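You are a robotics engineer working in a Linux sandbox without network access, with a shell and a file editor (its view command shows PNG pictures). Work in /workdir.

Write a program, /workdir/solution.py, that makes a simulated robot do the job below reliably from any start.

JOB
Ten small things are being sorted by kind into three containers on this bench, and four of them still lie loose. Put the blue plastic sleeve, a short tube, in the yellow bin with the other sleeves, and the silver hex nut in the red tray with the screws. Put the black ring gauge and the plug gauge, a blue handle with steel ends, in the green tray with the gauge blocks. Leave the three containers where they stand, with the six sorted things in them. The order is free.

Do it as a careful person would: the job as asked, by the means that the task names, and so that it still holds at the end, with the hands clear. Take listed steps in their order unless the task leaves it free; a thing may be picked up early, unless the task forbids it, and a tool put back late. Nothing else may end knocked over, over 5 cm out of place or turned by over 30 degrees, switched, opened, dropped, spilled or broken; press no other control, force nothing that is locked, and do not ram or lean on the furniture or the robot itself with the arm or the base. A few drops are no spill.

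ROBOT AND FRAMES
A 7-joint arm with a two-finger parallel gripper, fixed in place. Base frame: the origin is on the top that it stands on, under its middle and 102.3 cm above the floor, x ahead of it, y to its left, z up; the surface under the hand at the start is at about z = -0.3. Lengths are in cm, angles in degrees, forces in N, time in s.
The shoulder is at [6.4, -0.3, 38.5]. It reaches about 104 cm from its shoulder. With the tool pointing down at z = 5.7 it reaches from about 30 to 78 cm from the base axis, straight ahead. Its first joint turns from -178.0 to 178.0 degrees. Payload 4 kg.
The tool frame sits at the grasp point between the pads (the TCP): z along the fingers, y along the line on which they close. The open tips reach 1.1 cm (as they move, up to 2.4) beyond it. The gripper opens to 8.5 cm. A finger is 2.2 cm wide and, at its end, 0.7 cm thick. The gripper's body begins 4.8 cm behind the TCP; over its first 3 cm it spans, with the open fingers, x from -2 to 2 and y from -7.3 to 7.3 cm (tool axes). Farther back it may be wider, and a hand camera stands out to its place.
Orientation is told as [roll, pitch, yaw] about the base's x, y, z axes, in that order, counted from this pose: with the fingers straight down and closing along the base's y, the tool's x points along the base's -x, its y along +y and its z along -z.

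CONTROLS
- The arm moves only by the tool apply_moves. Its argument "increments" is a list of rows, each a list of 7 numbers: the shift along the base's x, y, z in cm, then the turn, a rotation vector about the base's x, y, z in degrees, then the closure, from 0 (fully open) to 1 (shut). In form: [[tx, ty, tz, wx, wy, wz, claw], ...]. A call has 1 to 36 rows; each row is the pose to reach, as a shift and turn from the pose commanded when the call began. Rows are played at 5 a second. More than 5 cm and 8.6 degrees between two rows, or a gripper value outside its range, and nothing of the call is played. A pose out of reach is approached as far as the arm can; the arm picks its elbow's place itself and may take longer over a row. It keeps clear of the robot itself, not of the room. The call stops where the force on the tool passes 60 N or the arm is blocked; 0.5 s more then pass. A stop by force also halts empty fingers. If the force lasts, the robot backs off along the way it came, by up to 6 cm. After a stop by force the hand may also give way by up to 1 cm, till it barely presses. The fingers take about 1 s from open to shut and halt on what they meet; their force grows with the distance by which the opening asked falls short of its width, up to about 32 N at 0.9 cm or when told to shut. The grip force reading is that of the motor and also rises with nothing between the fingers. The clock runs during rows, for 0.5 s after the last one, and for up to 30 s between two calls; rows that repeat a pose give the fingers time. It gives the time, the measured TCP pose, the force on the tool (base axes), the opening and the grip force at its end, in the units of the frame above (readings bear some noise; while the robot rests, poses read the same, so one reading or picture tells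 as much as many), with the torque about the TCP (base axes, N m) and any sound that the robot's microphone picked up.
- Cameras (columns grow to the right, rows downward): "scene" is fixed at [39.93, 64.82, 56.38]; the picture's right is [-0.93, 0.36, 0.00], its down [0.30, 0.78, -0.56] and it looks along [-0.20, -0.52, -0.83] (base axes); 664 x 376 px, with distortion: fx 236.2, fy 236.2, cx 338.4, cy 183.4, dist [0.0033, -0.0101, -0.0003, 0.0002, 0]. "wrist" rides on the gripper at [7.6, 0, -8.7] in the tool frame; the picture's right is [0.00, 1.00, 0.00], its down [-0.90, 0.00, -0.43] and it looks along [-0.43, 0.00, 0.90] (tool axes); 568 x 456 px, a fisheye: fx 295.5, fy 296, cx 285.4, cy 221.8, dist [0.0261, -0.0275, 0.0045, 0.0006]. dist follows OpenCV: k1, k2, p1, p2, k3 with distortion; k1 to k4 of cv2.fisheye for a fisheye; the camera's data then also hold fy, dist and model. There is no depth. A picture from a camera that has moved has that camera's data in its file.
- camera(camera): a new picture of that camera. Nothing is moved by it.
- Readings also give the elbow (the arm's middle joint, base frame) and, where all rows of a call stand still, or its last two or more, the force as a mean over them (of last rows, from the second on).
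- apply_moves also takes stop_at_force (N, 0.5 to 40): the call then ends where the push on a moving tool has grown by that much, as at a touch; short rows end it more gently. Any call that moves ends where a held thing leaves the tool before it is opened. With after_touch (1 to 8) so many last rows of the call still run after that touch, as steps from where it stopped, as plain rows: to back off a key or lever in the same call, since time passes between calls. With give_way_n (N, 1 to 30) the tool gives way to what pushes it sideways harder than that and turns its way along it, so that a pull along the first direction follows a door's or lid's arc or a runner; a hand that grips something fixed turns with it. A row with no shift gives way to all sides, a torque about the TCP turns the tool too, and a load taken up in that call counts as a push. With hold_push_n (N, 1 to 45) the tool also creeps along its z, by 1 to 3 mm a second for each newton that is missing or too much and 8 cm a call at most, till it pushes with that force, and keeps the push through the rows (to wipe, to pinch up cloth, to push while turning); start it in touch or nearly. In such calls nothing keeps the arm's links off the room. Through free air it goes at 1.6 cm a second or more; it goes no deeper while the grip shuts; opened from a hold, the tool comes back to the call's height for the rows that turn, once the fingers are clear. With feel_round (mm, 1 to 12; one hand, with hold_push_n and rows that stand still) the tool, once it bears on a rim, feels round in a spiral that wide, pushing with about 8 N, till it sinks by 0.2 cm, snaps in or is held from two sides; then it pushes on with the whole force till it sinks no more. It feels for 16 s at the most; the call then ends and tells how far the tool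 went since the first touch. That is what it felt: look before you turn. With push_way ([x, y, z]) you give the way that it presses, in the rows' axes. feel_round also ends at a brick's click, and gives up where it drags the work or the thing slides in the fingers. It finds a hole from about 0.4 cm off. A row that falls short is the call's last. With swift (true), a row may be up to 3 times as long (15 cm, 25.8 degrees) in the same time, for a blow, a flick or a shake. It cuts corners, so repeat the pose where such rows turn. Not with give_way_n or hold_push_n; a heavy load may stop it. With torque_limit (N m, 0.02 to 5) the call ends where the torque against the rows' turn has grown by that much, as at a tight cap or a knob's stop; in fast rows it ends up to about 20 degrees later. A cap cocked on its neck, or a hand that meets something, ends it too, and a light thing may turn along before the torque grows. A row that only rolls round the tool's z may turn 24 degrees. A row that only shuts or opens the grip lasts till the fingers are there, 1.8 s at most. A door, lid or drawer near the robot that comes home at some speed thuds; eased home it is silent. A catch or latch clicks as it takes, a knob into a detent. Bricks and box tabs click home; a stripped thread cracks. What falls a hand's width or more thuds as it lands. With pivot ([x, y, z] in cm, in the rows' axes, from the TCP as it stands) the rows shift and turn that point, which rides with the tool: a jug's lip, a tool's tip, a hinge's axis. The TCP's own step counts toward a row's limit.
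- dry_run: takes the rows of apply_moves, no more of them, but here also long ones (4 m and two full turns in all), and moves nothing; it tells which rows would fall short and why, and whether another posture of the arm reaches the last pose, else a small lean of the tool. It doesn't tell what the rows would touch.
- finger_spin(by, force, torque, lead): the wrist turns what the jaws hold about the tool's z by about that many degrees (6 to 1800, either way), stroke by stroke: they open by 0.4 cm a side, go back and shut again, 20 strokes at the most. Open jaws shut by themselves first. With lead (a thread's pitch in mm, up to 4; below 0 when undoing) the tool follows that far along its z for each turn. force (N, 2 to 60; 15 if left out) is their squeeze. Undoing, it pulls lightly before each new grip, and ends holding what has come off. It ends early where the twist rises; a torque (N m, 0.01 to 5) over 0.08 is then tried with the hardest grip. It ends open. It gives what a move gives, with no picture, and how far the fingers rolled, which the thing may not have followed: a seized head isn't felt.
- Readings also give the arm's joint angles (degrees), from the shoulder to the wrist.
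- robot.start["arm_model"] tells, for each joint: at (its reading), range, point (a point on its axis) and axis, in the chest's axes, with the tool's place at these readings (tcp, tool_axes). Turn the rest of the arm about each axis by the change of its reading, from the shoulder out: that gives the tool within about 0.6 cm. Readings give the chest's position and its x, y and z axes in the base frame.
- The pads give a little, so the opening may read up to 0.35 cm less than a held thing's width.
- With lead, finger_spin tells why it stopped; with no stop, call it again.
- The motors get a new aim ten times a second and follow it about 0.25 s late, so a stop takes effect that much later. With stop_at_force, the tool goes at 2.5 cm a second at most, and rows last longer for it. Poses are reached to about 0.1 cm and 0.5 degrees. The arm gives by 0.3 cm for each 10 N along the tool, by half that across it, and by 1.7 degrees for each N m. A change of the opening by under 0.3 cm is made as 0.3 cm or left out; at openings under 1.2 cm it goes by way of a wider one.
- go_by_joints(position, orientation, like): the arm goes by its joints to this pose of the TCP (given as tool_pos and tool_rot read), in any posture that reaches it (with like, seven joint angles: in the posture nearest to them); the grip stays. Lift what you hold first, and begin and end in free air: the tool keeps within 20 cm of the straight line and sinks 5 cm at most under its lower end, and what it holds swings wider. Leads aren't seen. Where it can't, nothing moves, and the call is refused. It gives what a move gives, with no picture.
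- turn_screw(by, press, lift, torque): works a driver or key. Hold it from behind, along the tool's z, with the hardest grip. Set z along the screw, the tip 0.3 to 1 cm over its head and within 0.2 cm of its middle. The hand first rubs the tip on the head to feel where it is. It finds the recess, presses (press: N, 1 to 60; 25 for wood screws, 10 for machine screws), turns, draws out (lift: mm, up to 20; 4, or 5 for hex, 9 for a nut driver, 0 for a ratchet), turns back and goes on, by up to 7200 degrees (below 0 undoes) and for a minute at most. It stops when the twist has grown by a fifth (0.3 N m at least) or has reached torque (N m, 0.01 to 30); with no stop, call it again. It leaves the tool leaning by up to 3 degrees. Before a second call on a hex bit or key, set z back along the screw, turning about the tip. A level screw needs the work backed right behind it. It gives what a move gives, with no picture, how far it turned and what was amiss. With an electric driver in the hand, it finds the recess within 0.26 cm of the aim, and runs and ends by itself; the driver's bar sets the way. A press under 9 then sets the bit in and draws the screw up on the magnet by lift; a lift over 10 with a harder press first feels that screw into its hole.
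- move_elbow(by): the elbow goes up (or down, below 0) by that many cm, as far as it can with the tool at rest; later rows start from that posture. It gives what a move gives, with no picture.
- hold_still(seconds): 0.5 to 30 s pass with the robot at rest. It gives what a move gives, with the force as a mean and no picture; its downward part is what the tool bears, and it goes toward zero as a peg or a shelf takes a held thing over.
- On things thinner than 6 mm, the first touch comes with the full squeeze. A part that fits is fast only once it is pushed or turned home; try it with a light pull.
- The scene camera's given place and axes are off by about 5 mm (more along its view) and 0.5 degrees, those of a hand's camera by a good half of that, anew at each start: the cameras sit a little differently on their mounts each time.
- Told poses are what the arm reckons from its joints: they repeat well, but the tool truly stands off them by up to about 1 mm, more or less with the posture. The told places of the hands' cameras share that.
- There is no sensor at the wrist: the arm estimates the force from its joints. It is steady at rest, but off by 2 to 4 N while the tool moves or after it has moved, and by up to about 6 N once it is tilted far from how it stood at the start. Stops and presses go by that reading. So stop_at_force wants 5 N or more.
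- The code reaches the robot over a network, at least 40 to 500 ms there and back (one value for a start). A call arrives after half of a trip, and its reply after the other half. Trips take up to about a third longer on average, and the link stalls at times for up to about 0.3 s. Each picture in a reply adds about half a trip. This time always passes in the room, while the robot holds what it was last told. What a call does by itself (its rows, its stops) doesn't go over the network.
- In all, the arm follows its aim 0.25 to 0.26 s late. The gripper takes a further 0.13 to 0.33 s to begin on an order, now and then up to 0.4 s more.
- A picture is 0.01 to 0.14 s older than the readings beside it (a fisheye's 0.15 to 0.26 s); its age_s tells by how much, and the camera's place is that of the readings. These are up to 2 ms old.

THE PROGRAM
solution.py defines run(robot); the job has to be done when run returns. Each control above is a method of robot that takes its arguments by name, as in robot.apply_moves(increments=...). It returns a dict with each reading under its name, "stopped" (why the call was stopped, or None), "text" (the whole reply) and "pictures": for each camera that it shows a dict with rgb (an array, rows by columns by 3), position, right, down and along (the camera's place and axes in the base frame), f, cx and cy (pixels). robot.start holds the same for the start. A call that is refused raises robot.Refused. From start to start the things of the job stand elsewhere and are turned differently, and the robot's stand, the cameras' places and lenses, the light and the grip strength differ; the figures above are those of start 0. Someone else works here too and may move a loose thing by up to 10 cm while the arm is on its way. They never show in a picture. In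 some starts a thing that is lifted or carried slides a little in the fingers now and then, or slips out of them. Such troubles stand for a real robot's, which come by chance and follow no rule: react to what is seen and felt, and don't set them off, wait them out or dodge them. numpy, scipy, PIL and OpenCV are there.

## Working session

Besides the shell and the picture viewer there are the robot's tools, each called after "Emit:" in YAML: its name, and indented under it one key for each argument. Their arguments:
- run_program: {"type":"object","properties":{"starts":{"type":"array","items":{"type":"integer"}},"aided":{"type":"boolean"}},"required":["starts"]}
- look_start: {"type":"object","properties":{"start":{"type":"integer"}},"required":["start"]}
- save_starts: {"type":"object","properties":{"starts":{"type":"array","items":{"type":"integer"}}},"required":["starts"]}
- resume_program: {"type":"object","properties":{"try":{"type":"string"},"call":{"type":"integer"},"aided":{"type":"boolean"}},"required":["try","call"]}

Start 0 reads:
t: 0.0
tool_pos: [28.0, 36.46, 35.23]
tool_rot: [0.0, 0.0, 0.0]
ft_force: [0.0, 0.0, 0.0]
torque: [0.0, 0.0, 0.0]
width: 8.53
finger_force: 0.0
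joint angles: [55.5, 19.0, -4.3, 93.7, 1.5, 67.3, 119.9]
elbow: [14.18, 10.88, 78.29]
chest position: [-0.0, -0.01, 38.49]
chest axes: [[1.0, -0.0003, 0.0], [0.0003, 1.0, 0.0], [0.0, 0.0, 1.0]]
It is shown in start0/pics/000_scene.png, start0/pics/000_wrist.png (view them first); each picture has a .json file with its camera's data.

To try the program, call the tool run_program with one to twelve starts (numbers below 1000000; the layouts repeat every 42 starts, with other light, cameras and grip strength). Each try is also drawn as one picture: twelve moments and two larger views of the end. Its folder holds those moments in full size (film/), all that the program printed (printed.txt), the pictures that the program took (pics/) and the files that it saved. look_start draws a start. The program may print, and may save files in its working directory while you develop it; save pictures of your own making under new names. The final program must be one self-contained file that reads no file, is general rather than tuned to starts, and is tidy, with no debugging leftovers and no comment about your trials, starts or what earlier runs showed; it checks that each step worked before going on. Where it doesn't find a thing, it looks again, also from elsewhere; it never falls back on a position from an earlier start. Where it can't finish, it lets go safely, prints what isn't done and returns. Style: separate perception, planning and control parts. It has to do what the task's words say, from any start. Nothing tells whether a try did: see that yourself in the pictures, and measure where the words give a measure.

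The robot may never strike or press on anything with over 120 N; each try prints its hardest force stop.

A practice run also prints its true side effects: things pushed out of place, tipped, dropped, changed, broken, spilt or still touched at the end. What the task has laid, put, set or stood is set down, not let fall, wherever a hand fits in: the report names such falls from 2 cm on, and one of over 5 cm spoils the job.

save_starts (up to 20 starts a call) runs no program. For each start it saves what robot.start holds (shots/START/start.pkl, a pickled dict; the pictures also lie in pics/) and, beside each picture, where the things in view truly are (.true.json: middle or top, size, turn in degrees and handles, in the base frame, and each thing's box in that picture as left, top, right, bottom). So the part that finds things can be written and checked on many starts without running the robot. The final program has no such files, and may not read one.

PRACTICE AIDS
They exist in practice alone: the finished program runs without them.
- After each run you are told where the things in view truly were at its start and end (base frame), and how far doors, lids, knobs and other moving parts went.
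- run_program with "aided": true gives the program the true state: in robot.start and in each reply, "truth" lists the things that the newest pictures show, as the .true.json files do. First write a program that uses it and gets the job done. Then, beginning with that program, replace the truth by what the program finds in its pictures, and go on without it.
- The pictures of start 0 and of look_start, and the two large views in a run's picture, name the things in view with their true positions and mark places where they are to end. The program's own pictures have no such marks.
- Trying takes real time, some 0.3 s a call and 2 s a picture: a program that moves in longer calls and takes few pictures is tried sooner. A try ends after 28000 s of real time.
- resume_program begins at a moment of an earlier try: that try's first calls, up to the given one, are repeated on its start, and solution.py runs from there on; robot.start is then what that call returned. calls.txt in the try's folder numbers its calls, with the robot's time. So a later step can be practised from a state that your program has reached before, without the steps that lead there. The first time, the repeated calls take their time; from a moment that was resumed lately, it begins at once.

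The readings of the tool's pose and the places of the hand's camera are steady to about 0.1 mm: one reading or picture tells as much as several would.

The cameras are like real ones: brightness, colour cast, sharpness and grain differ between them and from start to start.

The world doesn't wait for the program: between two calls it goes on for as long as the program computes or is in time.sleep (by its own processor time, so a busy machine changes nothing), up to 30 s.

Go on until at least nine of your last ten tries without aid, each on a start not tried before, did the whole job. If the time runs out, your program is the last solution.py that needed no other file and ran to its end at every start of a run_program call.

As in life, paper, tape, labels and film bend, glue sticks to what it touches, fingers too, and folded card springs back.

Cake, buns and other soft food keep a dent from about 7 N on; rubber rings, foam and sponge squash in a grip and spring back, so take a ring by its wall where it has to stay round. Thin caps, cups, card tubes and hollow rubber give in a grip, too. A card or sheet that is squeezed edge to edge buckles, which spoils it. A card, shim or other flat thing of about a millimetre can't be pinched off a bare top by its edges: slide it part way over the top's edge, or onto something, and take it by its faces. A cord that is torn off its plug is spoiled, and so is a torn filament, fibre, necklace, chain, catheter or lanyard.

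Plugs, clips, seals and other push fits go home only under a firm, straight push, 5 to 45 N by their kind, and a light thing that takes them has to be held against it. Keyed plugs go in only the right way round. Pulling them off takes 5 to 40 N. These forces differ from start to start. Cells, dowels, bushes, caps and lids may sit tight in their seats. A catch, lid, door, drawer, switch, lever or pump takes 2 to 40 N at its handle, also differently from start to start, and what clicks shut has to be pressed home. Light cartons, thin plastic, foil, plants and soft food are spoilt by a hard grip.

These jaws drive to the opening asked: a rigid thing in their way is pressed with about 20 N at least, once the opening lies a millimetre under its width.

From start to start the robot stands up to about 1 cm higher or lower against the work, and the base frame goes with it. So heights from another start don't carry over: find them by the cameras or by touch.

```bash
cd /workdir; ls -laR . | head -50; cat start0/pics/*.json; nproc; python3 -V; pip list 2>/dev/null | head -80
```

```text
.:
total 16
drwxr-xr-x  4 agent agent 4096 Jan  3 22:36 .
drwxr-xr-x 22 root  root  4096 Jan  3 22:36 ..
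drwxr-xr-x  2 agent agent 4096 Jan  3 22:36 pics
drwxr-xr-x  3 agent agent 4096 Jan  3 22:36 start0

./pics:
total 8
drwxr-xr-x 2 agent agent 4096 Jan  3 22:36 .
drwxr-xr-x 4 agent agent 4096 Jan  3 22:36 ..

./start0:
total 12
drwxr-xr-x 3 agent agent 4096 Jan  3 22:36 .
drwxr-xr-x 4 agent agent 4096 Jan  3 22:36 ..
drwxr-xr-x 2 agent agent 4096 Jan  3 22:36 pics

./start0/pics:
total 780
drwxr-xr-x 2 agent agent   4096 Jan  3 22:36 .
drwxr-xr-x 3 agent agent   4096 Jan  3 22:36 ..
-rw-r--r-- 1 agent agent    273 Jan  1  1970 000_scene.json
-rw-r--r-- 1 agent agent 376288 Jan  1  1970 000_scene.png
-rw-r--r-- 1 agent agent    267 Jan  1  1970 000_wrist.json
-rw-r--r-- 1 agent agent 405215 Jan  1  1970 000_wrist.png
{"position": [39.93, 64.82, 56.38], "right": [-0.934, 0.3572, 0.0], "down": [0.2969, 0.7763, -0.5561], "along": [-0.1987, -0.5194, -0.8311], "f": 236.2, "cx": 338.4, "cy": 183.4, "fy": 236.2, "dist": [0.0033, -0.0101, -0.0003, 0.0002, 0], "model": "radial", "age_s": 0.128}{"position": [20.35, 36.47, 43.8], "right": [-0.0006, 1.0, 0.0003], "down": [0.9032, 0.0004, 0.4292], "along": [0.4292, 0.0005, -0.9032], "f": 295.5, "cx": 285.4, "cy": 221.8, "fy": 296.0, "dist": [0.0261, -0.0275, 0.0045, 0.0006], "model": "fisheye", "age_s": 0.197}2
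Python 3.13.15
```

View /workdir/start0/pics/000_scene.png

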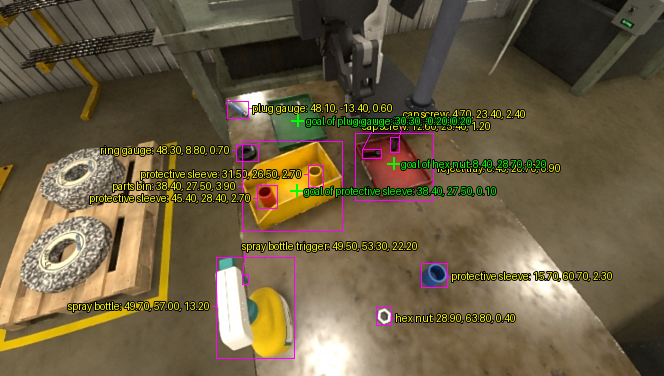

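View /workdir/start0/pics/000_wrist.png

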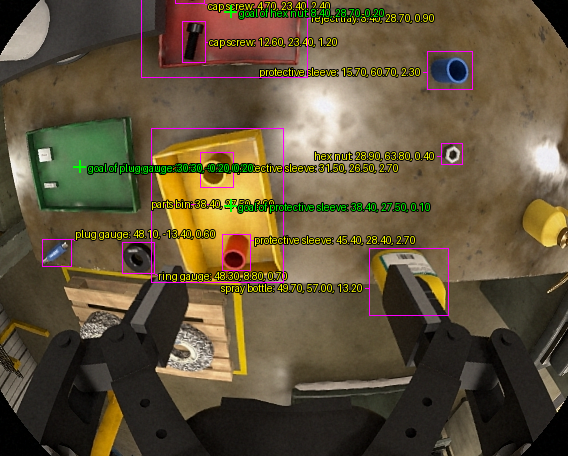

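Emit:
save_starts:
  starts: [0,1,2,3,4,5,6,7,8,9,10,11,12,13,14,15,16,17,18,19]

```text
shots/0: start.pkl, pics/000_scene.true.json, pics/000_wrist.true.json
shots/1: start.pkl, pics/000_scene.true.json, pics/000_wrist.true.json
shots/2: start.pkl, pics/000_scene.true.json, pics/000_wrist.true.json
shots/3: start.pkl, pics/000_scene.true.json, pics/000_wrist.true.json
shots/4: start.pkl, pics/000_scene.true.json, pics/000_wrist.true.json
shots/5: start.pkl, pics/000_scene.true.json, pics/000_wrist.true.json
shots/6: start.pkl, pics/000_scene.true.json, pics/000_wrist.true.json
shots/7: start.pkl, pics/000_scene.true.json, pics/000_wrist.true.json
shots/8: start.pkl, pics/000_scene.true.json, pics/000_wrist.true.json
shots/9: start.pkl, pics/000_scene.true.json, pics/000_wrist.true.json
shots/10: start.pkl, pics/000_scene.true.json, pics/000_wrist.true.json
shots/11: start.pkl, pics/000_scene.true.json, pics/000_wrist.true.json
shots/12: start.pkl, pics/000_scene.true.json, pics/000_wrist.true.json
shots/13: start.pkl, pics/000_scene.true.json, pics/000_wrist.true.json
shots/14: start.pkl, pics/000_scene.true.json, pics/000_wrist.true.json
shots/15: start.pkl, pics/000_scene.true.json, pics/000_wrist.true.json
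shots/16: start.pkl, pics/000_scene.true.json, pics/000_wrist.true.json
shots/17: start.pkl, pics/000_scene.true.json, pics/000_wrist.true.json
shots/18: start.pkl, pics/000_scene.true.json, pics/000_wrist.true.json
shots/19: start.pkl, pics/000_scene.true.json, pics/000_wrist.true.json
```

```bash
cd /workdir; ls -R shots | head -30; cat shots/0/pics/*.true.json; python3 -c "
import pickle
d=pickle.load(open('shots/0/start.pkl','rb'))
for k,v in d.items():
    if k!='pictures': print(k,v)
for k,v in d['pictures'].items():
    print(k,{a:(b if a!='rgb' else b.shape) for a,b in v.items()})
import cv2,scipy,numpy;print(cv2.__version__,scipy.__version__,numpy.__version__)
"; free -g
```

```text
shots:
0
1
10
11
12
13
14
15
16
17
18
19
2
3
4
5
6
7
8
9

shots/0:
pics
start.pkl

shots/0/pics:
000_scene.json
000_scene.png
000_scene.true.json
{"time_s": 0.0, "things": [{"name": "protective sleeve", "centre": [15.7, 60.7, 2.3], "size": [3.8, 3.8, 5.3], "yaw": -92.0, "tilt": 0, "foot_top_z": [-0.3, 5.0], "box": [421, 263, 447, 287]}, {"name": "yellow parts bin", "top": [38.4, 27.5, 0.1], "size": [12.0, 20.0], "yaw": 98.0}, {"name": "hex nut", "centre": [28.9, 63.8, 0.4], "size": [3.1, 3.1, 1.5], "yaw": -61.0, "tilt": 0, "foot_top_z": [-0.3, 1.2], "box": [376, 307, 391, 325]}, {"name": "reject tray", "top": [8.4, 28.7, 0.2], "size": [18.4, 14.4], "yaw": 88.0}, {"name": "ring gauge", "centre": [48.3, 8.8, 0.7], "size": [5.9, 5.9, 2.0], "yaw": -84.0, "tilt": 0, "foot_top_z": [-0.3, 1.7], "box": [236, 144, 258, 161]}, {"name": "pass tray", "top": [30.3, -0.2, 0.2], "size": [22.4, 14.4], "yaw": 88.0}, {"name": "plug gauge", "centre": [48.1, -13.4, 0.6], "size": [11.4, 2.2, 1.9], "yaw": -63.0, "tilt": 0, "foot_top_z": [-0.3, 1.6], "box": [227, 101, 248, 118]}, {"name": "spray bottle trigger",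 "centre": [49.5, 53.3, 22.2], "handles": [[49.5, 52.6, 21.7]], "moves": "turns", "axis": [1.0, -0.04, 0.0], "pivot": [49.5, 53.7, 24.5], "now": -0.0, "shut_open": [0.0, 20.0], "box": [242, 274, 248, 284]}, {"name": "protective sleeve", "centre": [31.5, 26.5, 2.7], "size": [3.8, 3.8, 5.3], "yaw": 88.0, "tilt": 0, "foot_top_z": [0.1, 5.4], "box": [308, 165, 323, 187]}, {"name": "parts bin", "centre": [38.4, 27.5, 3.9], "size": [14.0, 23.0, 8.5], "yaw": 98.0, "tilt": 0, "foot_top_z": [-0.3, 8.2], "box": [242, 141, 342, 231]}, {"name": "protective sleeve", "centre": [45.4, 28.4, 2.7], "size": [3.8, 3.8, 5.3], "yaw": 88.0, "tilt": 0, "foot_top_z": [0.1, 5.4], "box": [257, 185, 277, 208]}, {"name": "cap screw", "centre": [12.6, 23.4, 1.2], "size": [2.4, 2.4, 5.4], "yaw": 88.0, "tilt": 95, "foot_top_z": [-0.7, 3.0], "box": [362, 149, 381, 158]}, {"name": "spray bottle", "centre": [49.7, 57.0, 13.2], "size": [11.1, 5.8, 27.0], "yaw": 88.0, "tilt": 0, "foot_top_z": [-0.3, 26.6], "box": [216, 257, 294, 358]}, {"name": "reject tray", "centre": [8.4, 28.7, 0.9], "size": [20.0, 16.0, 2.4], "yaw": 88.0, "tilt": 0, "foot_top_z": [-0.3, 2.1], "box": [355, 133, 433, 200]}, {"name": "cap screw", "centre": [4.7, 23.4, 2.4], "size": [2.4, 2.4, 4.4], "yaw": 88.0, "tilt": 0, "foot_top_z": [0.2, 4.6], "box": [390, 137, 399, 152]}]}{"time_s": 0.0, "things": [{"name": "protective sleeve", "centre": [15.7, 60.7, 2.3], "size": [3.8, 3.8, 5.3], "yaw": -92.0, "tilt": 0, "foot_top_z": [-0.3, 5.0], "box": [427, 51, 472, 89]}, {"name": "yellow parts bin", "top": [38.4, 27.5, 0.1], "size": [12.0, 20.0], "yaw": 98.0}, {"name": "hex nut", "centre": [28.9, 63.8, 0.4], "size": [3.1, 3.1, 1.5], "yaw": -61.0, "tilt": 0, "foot_top_z": [-0.3, 1.2], "box": [441, 143, 462, 164]}, {"name": "reject tray", "top": [8.4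, 28.7, 0.2], "size": [18.4, 14.4], "yaw": 88.0}, {"name": "ring gauge", "centre": [48.3, 8.8, 0.7], "size": [5.9, 5.9, 2.0], "yaw": -84.0, "tilt": 0, "foot_top_z": [-0.3, 1.7], "box": [122, 242, 154, 273]}, {"name": "pass tray", "top": [30.3, -0.2, 0.2], "size": [22.4, 14.4], "yaw": 88.0}, {"name": "plug gauge", "centre": [48.1, -13.4, 0.6], "size": [11.4, 2.2, 1.9], "yaw": -63.0, "tilt": 0, "foot_top_z": [-0.3, 1.6], "box": [42, 239, 71, 266]}, {"name": "spray bottle trigger", "centre": [49.5, 53.3, 22.2], "handles": [[49.5, 52.6, 21.7]], "moves": "turns", "axis": [1.0, -0.04, 0.0], "pivot": [49.5, 53.7, 24.5], "now": -0.0, "shut_open": [0.0, 20.0]}, {"name": "protective sleeve", "centre": [31.5, 26.5, 2.7], "size": [3.8, 3.8, 5.3], "yaw": 88.0, "tilt": 0, "foot_top_z": [0.1, 5.4], "box": [200, 152, 233, 187]}, {"name": "parts bin", "centre": [38.4, 27.5, 3.9], "size": [14.0, 23.0, 8.5], "yaw": 98.0, "tilt": 0, "foot_top_z": [-0.3, 8.2], "box": [151, 128, 283, 282]}, {"name": "protective sleeve", "centre": [45.4, 28.4, 2.7], "size": [3.8, 3.8, 5.3], "yaw": 88.0, "tilt": 0, "foot_top_z": [0.1, 5.4], "box": [222, 234, 250, 270]}, {"name": "cap screw", "centre": [12.6, 23.4, 1.2], "size": [2.4, 2.4, 5.4], "yaw": 88.0, "tilt": 95, "foot_top_z": [-0.7, 3.0], "box": [182, 21, 205, 62]}, {"name": "spray bottle", "centre": [49.7, 57.0, 13.2], "size": [11.1, 5.8, 27.0], "yaw": 88.0, "tilt": 0, "foot_top_z": [-0.3, 26.6], "box": [369, 248, 448, 315]}, {"name": "reject tray", "centre": [8.4, 28.7, 0.9], "size": [20.0, 16.0, 2.4], "yaw": 88.0, "tilt": 0, "foot_top_z": [-0.3, 2.1], "box": [141, -44, 307, 77]}, {"name": "cap screw", "centre": [4.7, 23.4, 2.4], "size": [2.4, 2.4, 4.4], "yaw": 88.0, "tilt": 0, "foot_top_z": [0.2, 4.6], "box": [175, -23, 204, 3]}]}stopped None
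text t: 0.0
tool_pos: [28.0, 36.46, 35.23]
tool_rot: [0.0, 0.0, 0.0]
ft_force: [0.0, 0.0, 0.0]
torque: [0.0, 0.0, 0.0]
width: 8.53
finger_force: 0.0
joint angles: [55.5, 19.0, -4.3, 93.7, 1.5, 67.3, 119.9]
elbow: [14.18, 10.88, 78.29]
chest position: [-0.0, -0.01, 38.49]
chest axes: [[1.0, -0.0003, 0.0], [0.0003, 1.0, 0.0], [0.0, 0.0, 1.0]]
t 0.0
tool_pos [28.0, 36.46, 35.23]
tool_rot [0.0, 0.0, 0.0]
ft_force [0.0, 0.0, 0.0]
torque [0.0, 0.0, 0.0]
width 8.53
finger_force 0.0
joint angles [55.5, 19.0, -4.3, 93.7, 1.5, 67.3, 119.9]
elbow [14.18, 10.88, 78.29]
chest position [-0.0, -0.01, 38.49]
chest axes [[1.0, -0.0003, 0.0], [0.0003, 1.0, 0.0], [0.0, 0.0, 1.0]]
arm_model {'at': [55.51, 19.0, -4.31, 93.72, 1.48, 67.35, 119.88], 'range': [[-175.0, 175.0], [-126.0, 126.0], [-175.0, 175.0], [2.0, 145.0], [-175.0, 175.0], [-117.0, 117.0], [-175.0, 175.0]], 'point': [[6.0, 0.0, -12.83], [6.44, -0.3, 0.0], [10.85, 4.98, 19.9], [14.17, 10.95, 39.8], [23.19, 27.96, 31.79], [28.04, 36.45, 27.71], [28.01, 36.46, 10.96]], 'axis': [[0.0, 0.0, 1.0], [-0.8242, 0.5662, 0.0], [-0.1843, -0.2683, -0.9455], [-0.8622, 0.506, 0.0245], [-0.4589, -0.8006, 0.3852], [-0.8674, 0.4976, 0.0006], [0.0006, -0.0002, 1.0]], 'slides': [False, False, False, False, False, False, False], 'tcp': [28.0, 36.46, -3.24], 'tool_axes': [[-1.0, -0.0007, 0.0006], [-0.0007, 1.0, 0.0002], [-0.0006, 0.0002, -1.0]]}
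scene {'position': array([39.93, 64.82, 56.38]), 'right': array([-0.934 ,  0.3572,  0.    ]), 'down': array([ 0.2969,  0.7763, -0.5561]), 'along': array([-0.1987, -0.5194, -0.8311]), 'f': 236.2, 'cx': 338.4, 'cy': 183.4, 'fy': 236.2, 'dist': array([ 0.0033, -0.0101, -0.0003,  0.0002,  0.    ]), 'model': 'radial', 'age_s': 0.128, 'rgb': (376, 664, 3)}
wrist {'position': array([20.35, 36.47, 43.8 ]), 'right': array([-6.e-04,  1.e+00,  3.e-04]), 'down': array([9.032e-01, 4.000e-04, 4.292e-01]), 'along': array([ 4.292e-01,  5.000e-04, -9.032e-01]), 'f': 295.5, 'cx': 285.4, 'cy': 221.8, 'fy': 296.0, 'dist': array([ 0.0261, -0.0275,  0.0045,  0.0006]), 'model': 'fisheye', 'age_s': 0.197, 'rgb': (456, 568, 3)}
4.12.0 1.16.1 2.3.5
               total        used        free      shared  buff/cache   available
Mem:               3           0           3           0           0           3
Swap:              0           0           0
```

Emit:
save_starts:
  starts: [20,21,22,23,24,25,26,27,28,29]

```text
shots/20: start.pkl, pics/000_scene.true.json, pics/000_wrist.true.json
shots/21: start.pkl, pics/000_scene.true.json, pics/000_wrist.true.json
shots/22: start.pkl, pics/000_scene.true.json, pics/000_wrist.true.json
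shots/23: start.pkl, pics/000_scene.true.json, pics/000_wrist.true.json
shots/24: start.pkl, pics/000_scene.true.json, pics/000_wrist.true.json
shots/25: start.pkl, pics/000_scene.true.json, pics/000_wrist.true.json
shots/26: start.pkl, pics/000_scene.true.json, pics/000_wrist.true.json
shots/27: start.pkl, pics/000_scene.true.json, pics/000_wrist.true.json
shots/28: start.pkl, pics/000_scene.true.json, pics/000_wrist.true.json
shots/29: start.pkl, pics/000_scene.true.json, pics/000_wrist.true.json
```

```bash
cd /workdir; mkdir -p dev; cat > dev/mont.py <<'E'
import pickle,numpy as np,cv2,sys
def load(s): return pickle.load(open(f'/workdir/shots/{s}/start.pkl','rb'))
if __name__=='__main__':
    ss=[int(a) for a in sys.argv[2:]]
    rows=[]
    for s in ss:
        d=load(s); a=d['pictures']['scene']['rgb']; b=d['pictures']['wrist']['rgb']
        im=np.zeros((456,1240,3),np.uint8); im[:a.shape[0],:a.shape[1]]=a; im[:b.shape[0],668:668+b.shape[1]]=b
        cv2.putText(im,str(s),(10,420),0,1,(255,255,255),2)
        rows.append(im)
    cv2.imwrite(sys.argv[1],np.vstack(rows)[...,::-1])
E
python3 dev/mont.py dev/m1.png 1 2 3; python3 dev/mont.py dev/m2.png 4 5 6;python3 dev/mont.py dev/m3.png 7 8 9
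python3 - <<'E'
import json,pickle
for s in range(20):
    d=pickle.load(open(f'/workdir/shots/{s}/start.pkl','rb'))
    th={}
    for c in('scene','wrist'):
        for t in json.load(open(f'/workdir/shots/{s}/pics/000_{c}.true.json'))['things']:
            if 'size' in t and 'centre' in t: th[(t['name'],tuple(t['centre']))]=t
    print(s,d['tool_pos'],d['tool_rot'],d['pictures']['scene']['position'],d['pictures']['scene']['rgb'].shape,d['pictures']['wrist']['rgb'].shape)
    if s<6:
      for k,t in sorted(th.items()): print('   ',t['name'],t['centre'],t['size'],t['yaw'],t['tilt'],t['foot_top_z'])
E
```

```text
0 [28.0, 36.46, 35.23] [0.0, 0.0, 0.0] [39.93 64.82 56.38] (376, 664, 3) (456, 568, 3)
    cap screw [4.7, 23.4, 2.4] [2.4, 2.4, 4.4] 88.0 0 [0.2, 4.6]
    cap screw [12.6, 23.4, 1.2] [2.4, 2.4, 5.4] 88.0 95 [-0.7, 3.0]
    hex nut [28.9, 63.8, 0.4] [3.1, 3.1, 1.5] -61.0 0 [-0.3, 1.2]
    parts bin [38.4, 27.5, 3.9] [14.0, 23.0, 8.5] 98.0 0 [-0.3, 8.2]
    plug gauge [48.1, -13.4, 0.6] [11.4, 2.2, 1.9] -63.0 0 [-0.3, 1.6]
    protective sleeve [15.7, 60.7, 2.3] [3.8, 3.8, 5.3] -92.0 0 [-0.3, 5.0]
    protective sleeve [31.5, 26.5, 2.7] [3.8, 3.8, 5.3] 88.0 0 [0.1, 5.4]
    protective sleeve [45.4, 28.4, 2.7] [3.8, 3.8, 5.3] 88.0 0 [0.1, 5.4]
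    reject tray [8.4, 28.7, 0.9] [20.0, 16.0, 2.4] 88.0 0 [-0.3, 2.1]
    ring gauge [48.3, 8.8, 0.7] [5.9, 5.9, 2.0] -84.0 0 [-0.3, 1.7]
    spray bottle [49.7, 57.0, 13.2] [11.1, 5.8, 27.0] 88.0 0 [-0.3, 26.6]
1 [1.47, -45.96, 34.61] [0.0, 0.0, 0.0] [ 21.9  -49.89  72.42] (376, 664, 3) (456, 568, 3)
    gauge block [-8.3, -25.7, 0.7] [3.5, 1.0, 0.9] -5.0 0 [0.2, 1.1]
    gauge block [-7.7, -19.7, 0.7] [3.5, 2.5, 0.9] -5.0 0 [0.2, 1.1]
    hex nut [66.9, -13.5, 0.5] [3.1, 3.1, 1.5] -126.0 0 [-0.3, 1.2]
    parts bin [27.2, -33.1, 4.0] [14.0, 23.0, 8.5] 5.0 0 [-0.3, 8.2]
    pass tray [0.0, -23.5, 0.9] [24.0, 16.0, 2.4] -5.0 0 [-0.3, 2.1]
    plug gauge [-1.0, -40.2, 0.7] [11.4, 2.2, 1.9] 80.0 0 [-0.3, 1.6]
    protective sleeve [27.7, -40.1, 2.8] [3.8, 3.8, 5.3] -5.0 0 [0.1, 5.4]
    protective sleeve [43.2, -14.1, 2.4] [3.8, 3.8, 5.3] -135.0 0 [-0.3, 5.0]
    ring gauge [9.4, -51.7, 0.7] [5.9, 5.9, 2.0] -36.0 0 [-0.3, 1.7]
2 [30.82, -41.67, 35.89] [0.0, 0.0, 0.0] [ 40.02 -64.78  56.36] (376, 664, 3) (456, 568, 3)
    cap screw [31.0, -50.1, 2.3] [2.4, 2.4, 4.4] 135.0 0 [0.1, 4.5]
    cap screw [36.3, -44.2, 1.1] [2.4, 2.4, 5.4] 135.0 95 [-0.7, 2.9]
    hex nut [15.0, -22.0, 0.4] [3.1, 3.1, 1.5] 29.0 0 [-0.4, 1.1]
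    parts bin [51.0, -22.6, 3.9] [14.0, 23.0, 8.5] 145.0 0 [-0.4, 8.1]
    plug gauge [82.7, -42.9, 0.6] [11.4, 2.2, 1.9] -173.0 0 [-0.4, 1.5]
    protective sleeve [38.1, -14.5, 2.3] [3.8, 3.8, 5.3] -97.0 0 [-0.4, 4.9]
    protective sleeve [46.9, -28.3, 2.7] [3.8, 3.8, 5.3] 135.0 0 [0.0, 5.3]
    reject tray [29.6, -43.7, 0.8] [20.0, 16.0, 2.4] 135.0 0 [-0.4, 2.0]
    ring gauge [68.4, -25.4, 0.6] [5.9, 5.9, 2.0] -50.0 0 [-0.4, 1.6]
3 [47.17, -10.83, 33.11] [0.0, 0.1, 0.0] [ 21.91 -64.78  72.02] (376, 664, 3) (456, 568, 3)
    gauge block [22.4, -10.4, 0.2] [3.5, 2.5, 0.9] 50.0 0 [-0.2, 0.7]
    gauge block [27.0, -14.3, 0.2] [3.5, 1.0, 0.9] 50.0 0 [-0.2, 0.7]
    hex nut [34.8, 49.5, 0.0] [3.1, 3.1, 1.5] -38.0 0 [-0.7, 0.8]
    parts bin [53.1, 10.9, 3.5] [14.0, 23.0, 8.5] 60.0 0 [-0.7, 7.8]
    pass tray [29.8, -6.2, 0.5] [24.0, 16.0, 2.4] 50.0 0 [-0.7, 1.7]
    plug gauge [41.8, -26.0, 0.2] [11.4, 2.2, 1.9] 53.0 0 [-0.7, 1.2]
    protective sleeve [42.0, 40.1, 1.9] [3.8, 3.8, 5.3] 153.0 0 [-0.7, 4.6]
    protective sleeve [47.0, 14.4, 2.3] [3.8, 3.8, 5.3] 50.0 0 [-0.3, 5.0]
    protective sleeve [59.2, 7.4, 2.3] [3.8, 3.8, 5.3] 50.0 0 [-0.3, 5.0]
    ring gauge [52.0, -11.3, 0.3] [5.9, 5.9, 2.0] 137.0 0 [-0.7, 1.3]
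4 [12.38, -48.71, 26.63] [-0.1, 0.0, 0.2] [ 22.01 -49.95  72.44] (376, 664, 3) (456, 568, 3)
    cap screw [33.4, -53.9, 2.5] [2.4, 2.4, 4.4] 140.0 0 [0.3, 4.7]
    cap screw [38.1, -47.7, 1.3] [2.4, 2.4, 5.4] 140.0 95 [-0.5, 3.1]
    hex nut [3.4, -18.1, 0.5] [3.1, 3.1, 1.5] 98.0 0 [-0.2, 1.3]
    plug gauge [87.4, -25.2, 0.7] [11.4, 2.2, 1.9] 119.0 0 [-0.2, 1.7]
    protective sleeve [15.3, -7.7, 2.4] [3.8, 3.8, 5.3] -127.0 0 [-0.2, 5.1]
    reject tray [31.4, -47.7, 1.0] [20.0, 16.0, 2.4] 140.0 0 [-0.2, 2.2]
    ring gauge [91.0, -36.6, 0.8] [5.9, 5.9, 2.0] 139.0 0 [-0.2, 1.8]
5 [39.37, -16.21, 26.86] [0.0, -0.1, 0.0] [ 22.03 -49.79  56.16] (376, 664, 3) (456, 568, 3)
    cap screw [31.3, -46.9, 2.1] [2.4, 2.4, 4.4] 132.0 0 [-0.1, 4.3]
    cap screw [36.8, -41.3, 0.9] [2.4, 2.4, 5.4] 132.0 95 [-0.9, 2.7]
    hex nut [27.4, -9.4, 0.2] [3.1, 3.1, 1.5] -27.0 0 [-0.6, 0.9]
    parts bin [52.4, -20.3, 3.7] [14.0, 23.0, 8.5] 142.0 0 [-0.6, 7.9]
    plug gauge [79.6, -30.1, 0.4] [11.4, 2.2, 1.9] -162.0 0 [-0.6, 1.3]
    protective sleeve [31.8, 6.7, 2.1] [3.8, 3.8, 5.3] 107.0 0 [-0.6, 4.7]
    protective sleeve [48.1, -25.9, 2.5] [3.8, 3.8, 5.3] 132.0 0 [-0.2, 5.1]
    protective sleeve [56.7, -14.8, 2.5] [3.8, 3.8, 5.3] 132.0 0 [-0.2, 5.1]
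    reject tray [30.2, -40.5, 0.6] [20.0, 16.0, 2.4] 132.0 0 [-0.6, 1.8]
    ring gauge [68.7, -27.6, 0.4] [5.9, 5.9, 2.0] -89.0 0 [-0.6, 1.4]
    spray bottle [39.6, 8.6, 12.9] [11.1, 5.8, 27.0] 132.0 0 [-0.6, 26.4]
6 [6.69, 45.47, 32.94] [0.0, 0.0, 0.0] [39.92 50.01 72.26] (376, 664, 3) (456, 568, 3)
7 [34.5, -40.05, 28.49] [-0.1, -0.1, 0.1] [ 5.13 64.7  72.23] (376, 664, 3) (456, 568, 3)
8 [11.33, -44.51, 32.14] [0.0, -0.1, -0.1] [ 39.93 -49.99  71.68] (376, 664, 3) (456, 568, 3)
9 [54.05, -5.58, 27.4] [0.0, 0.0, 0.0] [21.99 49.83 72.5 ] (376, 664, 3) (456, 568, 3)
10 [14.76, 43.83, 30.38] [0.1, 0.0, 0.1] [39.93 64.84 56.06] (376, 664, 3) (456, 568, 3)
11 [40.87, -35.81, 28.52] [0.0, 0.0, -0.1] [  5.1  -64.79  56.21] (376, 664, 3) (456, 568, 3)
12 [57.17, -8.26, 27.11] [0.0, 0.0, 0.0] [ 21.99 -64.79  71.95] (376, 664, 3) (456, 568, 3)
13 [53.91, -6.47, 31.47] [0.0, 0.0, -0.1] [ 21.98 -64.82  72.25] (376, 664, 3) (456, 568, 3)
14 [37.62, 36.62, 33.95] [0.0, 0.0, 0.0] [  5.26 -49.93  72.34] (376, 664, 3) (456, 568, 3)
15 [4.34, 44.42, 31.86] [0.0, 0.0, 0.0] [39.84 49.9  55.9 ] (376, 664, 3) (456, 568, 3)
16 [-0.83, 45.97, 35.95] [0.0, 0.0, 0.0] [39.86 50.04 72.17] (376, 664, 3) (456, 568, 3)
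17 [22.95, -43.18, 28.74] [0.0, 0.0, 0.0] [22.2  49.75 72.22] (376, 664, 3) (456, 568, 3)
18 [51.63, 17.02, 30.38] [0.0, 0.0, 0.0] [22.23 64.84 72.73] (376, 664, 3) (456, 568, 3)
19 [21.98, 39.37, 30.58] [-0.1, 0.0, 0.1] [ 5.19 64.92 56.12] (376, 664, 3) (456, 568, 3)
```

View /workdir/dev/m1.png

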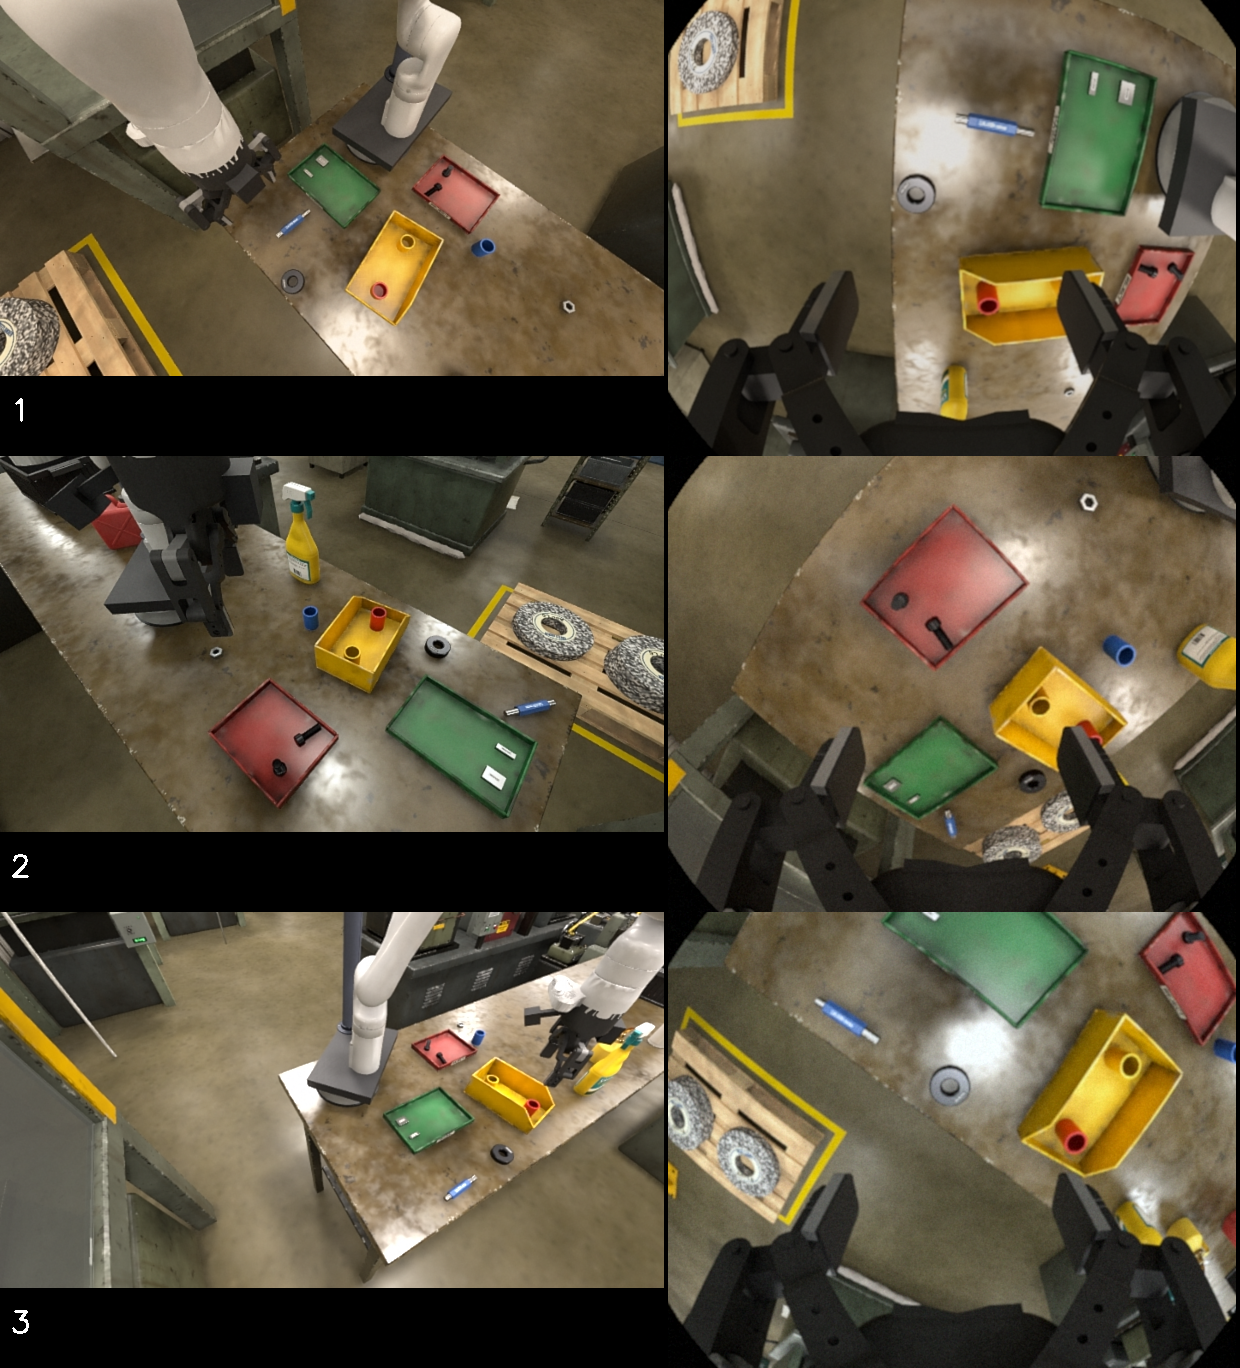

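View /workdir/dev/m2.png

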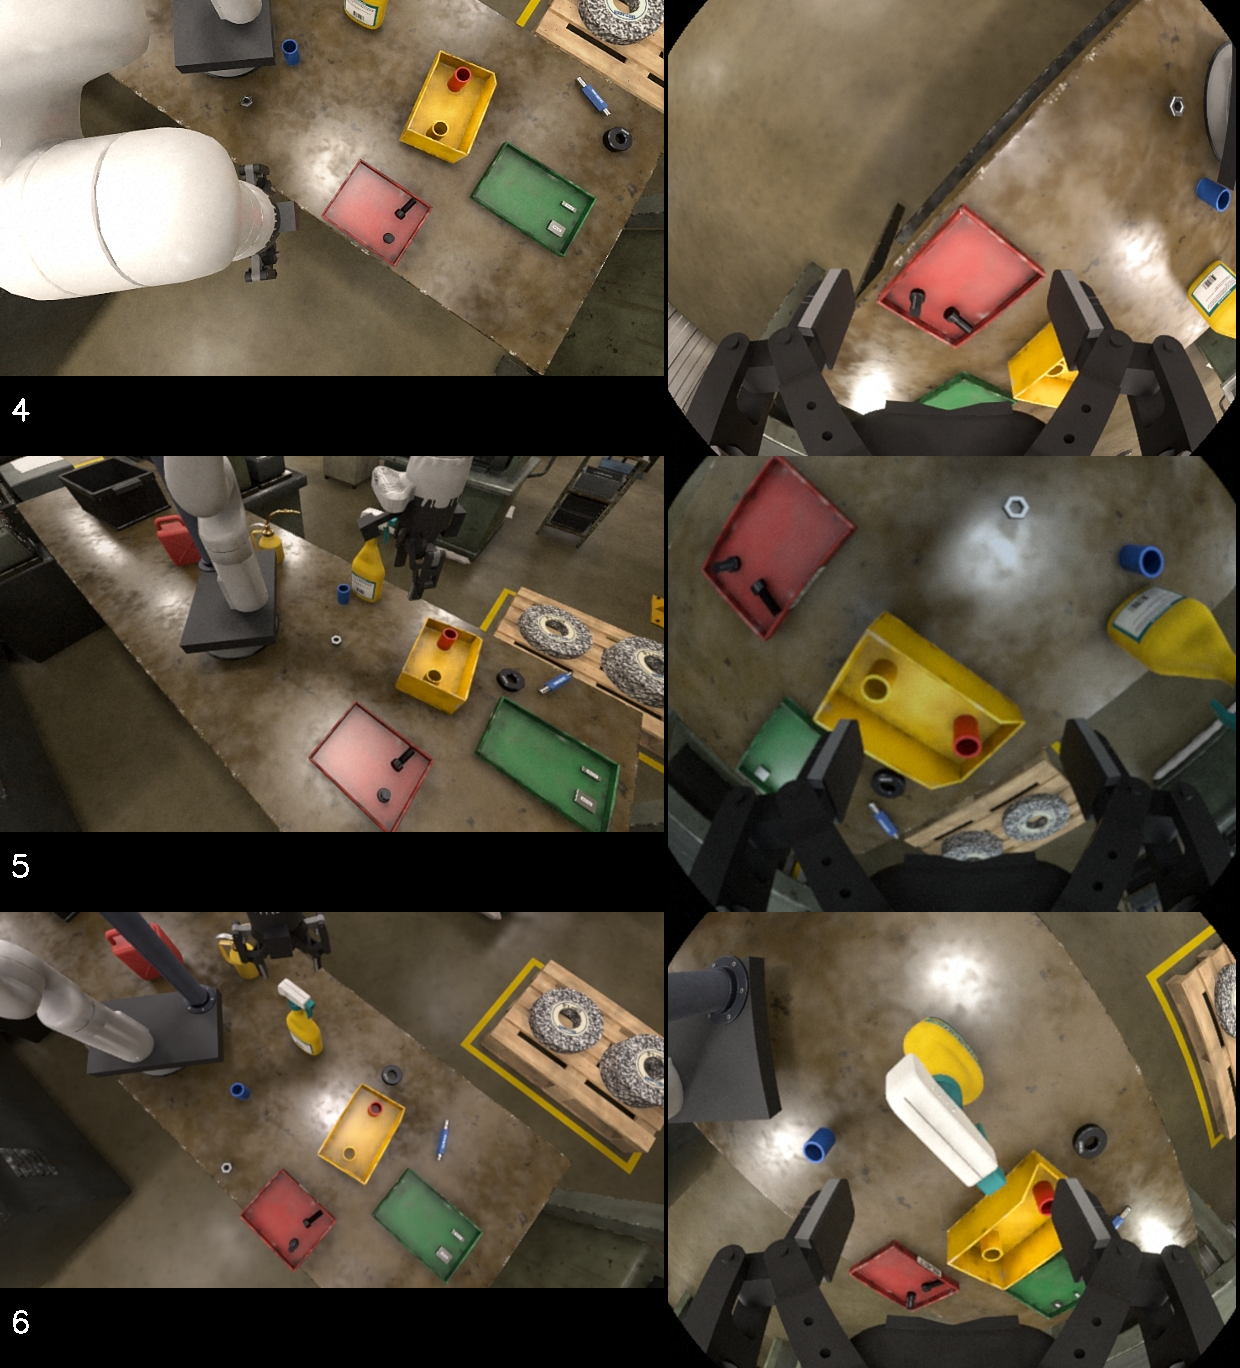

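```bash
cd /workdir; cat > dev/tr.py <<'E'
import json,pickle,numpy as np
def load(s): return pickle.load(open(f'/workdir/shots/{s}/start.pkl','rb'))
def truth(s):
    th={}
    for c in('scene','wrist'):
        for t in json.load(open(f'/workdir/shots/{s}/pics/000_{c}.true.json'))['things']:
            p=t.get('centre',t.get('top'))
            th[(t['name'],tuple(p))]=t
    return list(th.values())
E
python3 - <<'E'
import sys; sys.path.insert(0,'/workdir/dev')
from tr import *
names=set()
for s in range(30):
    T=truth(s); out=[]
    z=None
    for t in T:
        names.add((t['name'],tuple(t.get('size',[]))))
    def f(p): return '%3.0f@%4.0f'%(np.hypot(p[0],p[1]),np.degrees(np.arctan2(p[1],p[0])))
    z=min(t['foot_top_z'][0] for t in T if t['name'] in('hex nut','ring gauge','plug gauge'))
    for n in ['hex nut','protective sleeve','ring gauge','plug gauge','spray bottle']:
        c=[t for t in T if t['name']==n and abs(t['foot_top_z'][0]-z)<0.2]
        out.append(n[:4]+':'+(f(c[0]['centre'])+('' if c[0]['tilt']==0 else 'T') if c else '   -    '))
        if n=='plug gauge' and c: out.append('ry%4d'%((c[0]['yaw']-np.degrees(np.arctan2(c[0]['centre'][1],c[0]['centre'][0]-6))+90)%180-90))
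    for n in ['yellow parts bin','reject tray','pass tray']:
        c=[t for t in T if t['name']==n and 'top' in t]
        out.append(n[:3]+':'+(f(c[0]['top']) if c else '   -    '))
    print('%2d'%s,z,' '.join(out))
for n in sorted(names):print(n)
E
```

```text
 0 -0.3 hex : 70@  66 prot: 63@  75 ring: 49@  10 plug: 50@ -16 ry -45 spra: 76@  49 yel: 47@  36 rej: 30@  74 pas: 30@  -0
 1 -0.3 hex : 68@ -11 prot: 45@ -18 ring: 53@ -80 plug: 40@ -91 ry   0 spra:   -     yel: 43@ -51 rej: 30@  -6 pas: 24@ -90
 2 -0.4 hex : 27@ -56 prot: 41@ -21 ring: 73@ -20 plug: 93@ -27 ry  36 spra:   -     yel: 56@ -24 rej: 53@ -56 pas: 81@ -36
 3 -0.7 hex : 61@  55 prot: 58@  44 ring: 53@ -12 plug: 49@ -32 ry  88 spra:   -     yel: 54@  12 rej: 42@  45 pas: 30@ -12
 4 -0.2 hex : 18@ -79 prot: 17@ -27 ring: 98@ -22 plug: 91@ -16 ry -43 spra:   -     yel: 57@ -26 rej: 57@ -57 pas: 83@ -36
 5 -0.6 hex : 29@ -19 prot: 32@  12 ring: 74@ -22 plug: 85@ -21 ry  40 spra: 41@  12 yel: 56@ -21 rej: 51@ -53 pas: 80@ -35
 6 -0.4 hex : 45@  25 prot: 31@  50 ring: 71@  74 plug: 89@  63 ry  89 spra: 45@  82 yel: 67@  58 rej: 65@  32 pas: 93@  49
 7 -0.6 hex : 31@ -14 prot: 46@  -9 ring: 88@ -22 plug: 96@ -27 ry  38 spra:   -     yel: 66@ -25 rej: 59@ -52 pas: 90@ -37
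 8 -1.0 hex : 18@ -21 prot: 28@ -15 ring: 81@ -27 plug: 95@ -28 ry  69 spra:   -     yel: 58@ -27 rej: 55@ -58 pas: 84@ -39
 9 -0.2 hex : 26@  66 prot: 32@  -3 ring: 72@  34 plug: 84@  28 ry   3 spra:   -     yel: 53@  30 rej: 47@  -4 pas: 77@  15
10 -0.6 hex : 44@  54 prot: 26@  85 ring: 76@  44 plug: 89@  39 ry  29 spra: 46@  75 yel: 57@  42 rej: 47@  10 pas: 79@  26
11 -0.5 hex : 59@   5 prot: 71@ -19 ring: 50@ -64 plug: 44@ -89 ry  35 spra: 79@ -31 yel: 49@ -41 rej: 36@  -3 pas: 27@ -72
12 -0.8 hex : 72@  29 prot: 58@  14 ring: 50@ -26 plug: 31@ -71 ry  53 spra: 78@   5 yel: 49@  -5 rej: 35@  33 pas: 28@ -36
13 -0.4 hex : 36@ -17 prot: 41@  -1 ring: 75@ -12 plug: 81@ -21 ry -18 spra: 37@  21 yel: 52@ -16 rej: 47@ -51 pas: 76@ -30
14 -0.4 hex : 72@  14 prot: 73@  30 ring: 49@ -20 plug: 44@ -63 ry   2 spra:   -     yel: 52@   6 rej: 41@  41 pas: 29@ -19
15 -0.8 hex : 47@  69 prot: 80@  70 ring: 44@  22 plug: 43@   4 ry  62 spra:   -     yel: 54@  49 rej: 43@  83 pas: 30@  27
16 -0.5 hex : 27@  51 prot: 34@  31 ring: 79@  71 plug: 97@  64 ry   0 spra: 40@  94 yel: 59@  64 rej: 56@  34 pas: 84@  53
17 -0.6 hex : 38@ -24 prot: 34@  11 ring: 92@ -20 plug: 80@ -17 ry -80 spra:   -     yel:   -     rej: 42@ -46 pas: 74@ -29
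18 0.0 hex : 58@  31 prot: 64@  17 ring: 49@ -32 plug: 51@ -61 ry  35 spra: 77@   8 yel: 49@  -6 rej: 31@  31 pas: 32@ -40
19 -0.6 hex : 40@  83 prot: 28@  74 ring: 88@  67 plug: 99@  67 ry  59 spra: 48@  95 yel: 66@  68 rej: 60@  41 pas: 90@  57
20 -0.2 hex : 19@  26 prot: 51@  40 ring:102@  22 plug: 95@  23 ry  56 spra: 36@  42 yel: 59@  15 rej: 60@ -14 pas: 86@   6
21 -0.3 hex : 30@ -37 prot: 31@  -0 ring: 83@ -22 plug:100@ -32 ry -64 spra: 40@  16 yel: 53@ -21 rej: 46@ -55 pas: 76@ -36
22 0.0 hex : 27@ -62 prot: 32@ -53 ring: 80@ -17 plug: 91@ -20 ry  87 spra:   -     yel: 61@ -23 rej: 59@ -52 pas: 87@ -33
23 -1.0 hex : 76@  39 prot: 68@  31 ring: 44@ -20 plug: 45@ -48 ry -42 spra: 82@  12 yel: 52@   3 rej: 39@  39 pas: 29@ -23
24 -0.1 hex : 58@  -8 prot: 57@ -34 ring: 47@ -70 plug: 45@ -89 ry  66 spra:   -     yel: 43@ -44 rej: 30@  -1 pas: 24@ -83
25 -0.8 hex : 39@   6 prot: 33@   9 ring: 76@  22 plug: 86@  17 ry -11 spra:   -     yel: 54@  15 rej: 52@ -17 pas: 80@   3
26 -0.8 hex : 34@ -76 prot: 31@ -20 ring: 79@ -25 plug:101@ -25 ry  47 spra: 37@   2 yel: 59@ -26 rej: 59@ -56 pas: 85@ -36
27 -0.8 hex : 41@   9 prot: 30@  44 ring: 90@  32 plug:102@  22 ry -45 spra:   -     yel: 67@  29 rej: 58@   3 pas: 90@  16
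28 -0.5 hex : 16@  -0 prot: 52@  48 ring: 84@  30 plug:108@  17 ry -67 spra:   -     yel: 63@  32 rej: 57@   3 pas: 87@  19
29 -0.9 hex : 28@  34 prot: 42@  41 ring: 94@  24 plug:100@  22 ry  71 spra:   -     yel: 67@  23 rej: 62@  -4 pas: 92@  12
('cap screw', (2.4, 2.4, 4.4))
('cap screw', (2.4, 2.4, 5.4))
('gauge block', (3.5, 1.0, 0.9))
('gauge block', (3.5, 2.5, 0.9))
('hex nut', (3.1, 3.1, 1.5))
('oil can', (18.6, 7.8, 18.6))
('parts bin', (14.0, 23.0, 8.5))
('pass tray', (22.4, 14.4))
('pass tray', (24.0, 16.0, 2.4))
('plug gauge', (11.4, 2.2, 1.9))
('protective sleeve', (3.8, 3.8, 5.3))
('reject tray', (18.4, 14.4))
('reject tray', (20.0, 16.0, 2.4))
('ring gauge', (5.9, 5.9, 2.0))
('spray bottle', (11.1, 5.8, 27.0))
('spray bottle trigger', ())
('yellow parts bin', (12.0, 20.0))
```

View /workdir/dev/m3.png

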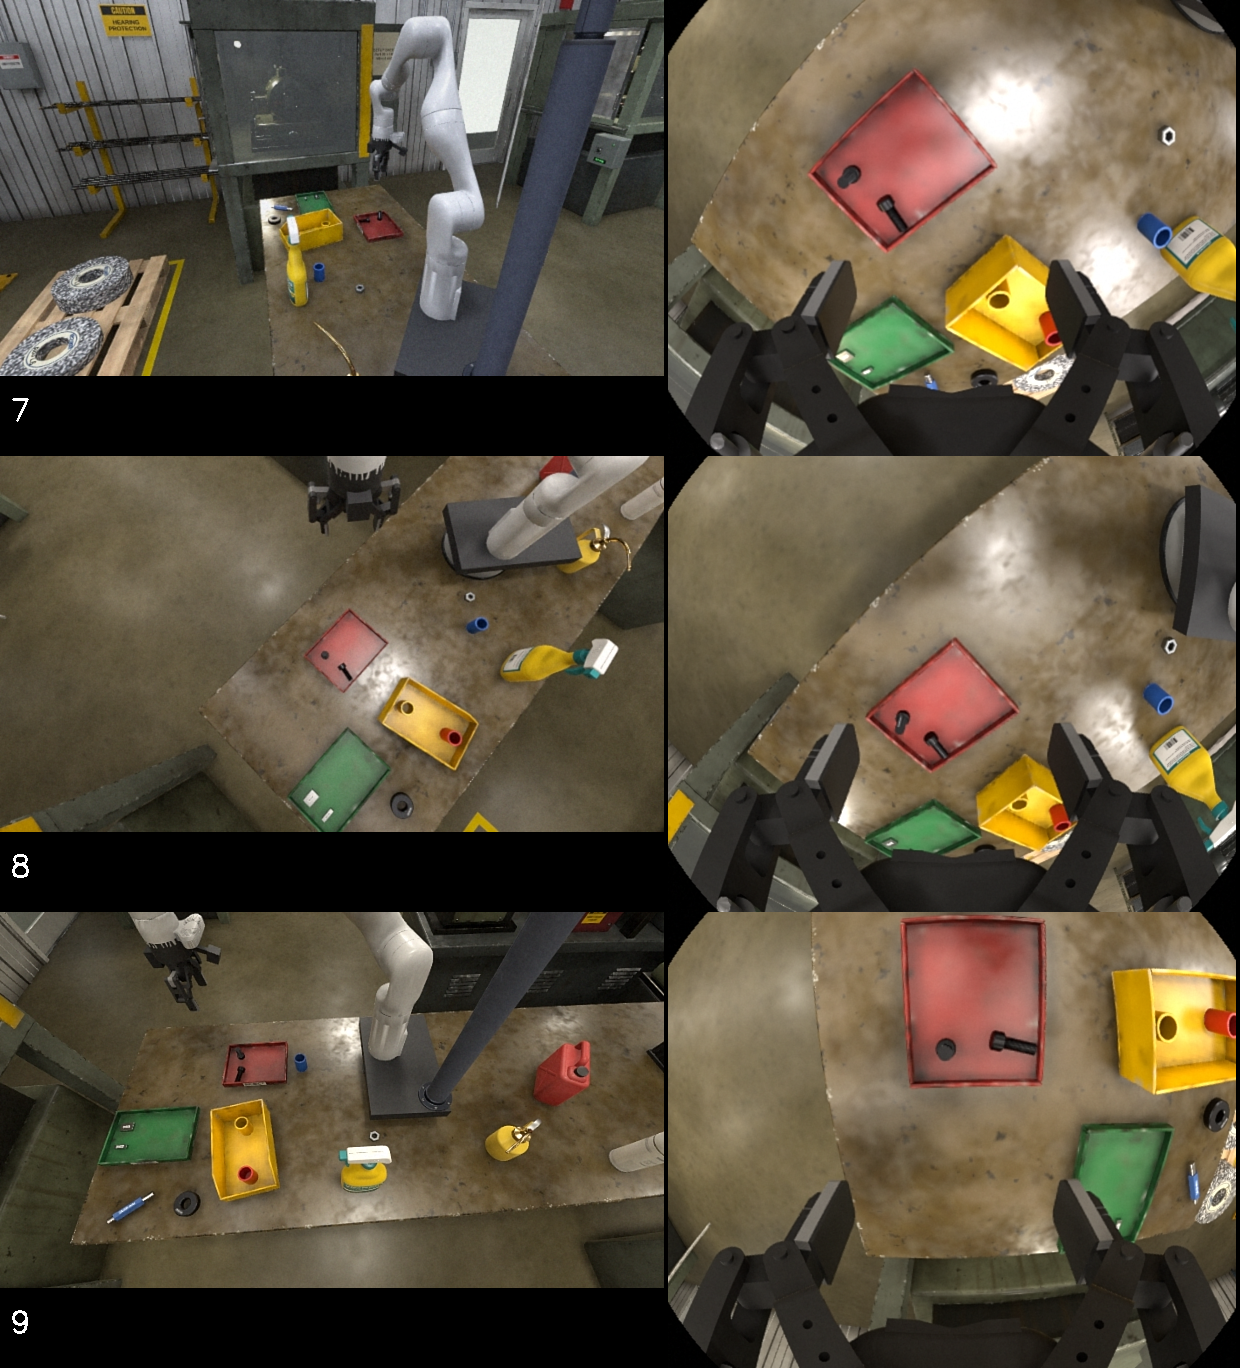

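Emit:
look_start:
  start: 4

```text
t: 0.0
tool_pos: [12.38, -48.71, 26.63]
tool_rot: [-0.1, 0.0, 0.2]
ft_force: [0.0, 0.0, 0.0]
torque: [0.0, 0.0, 0.0]
width: 8.53
finger_force: 0.0
joint angles: [-76.9, 32.1, 9.1, 90.0, -5.6, 58.4, -92.3]
elbow: [10.6, -21.99, 74.09]
chest position: [0.0, -0.01, 38.48]
chest axes: [[1.0, -0.0001, 0.0], [0.0001, 1.0, 0.0], [0.0, 0.0, 1.0]]
pictures: runs/003_start4/pics/000_scene.png, runs/003_start4/pics/000_wrist.png
```

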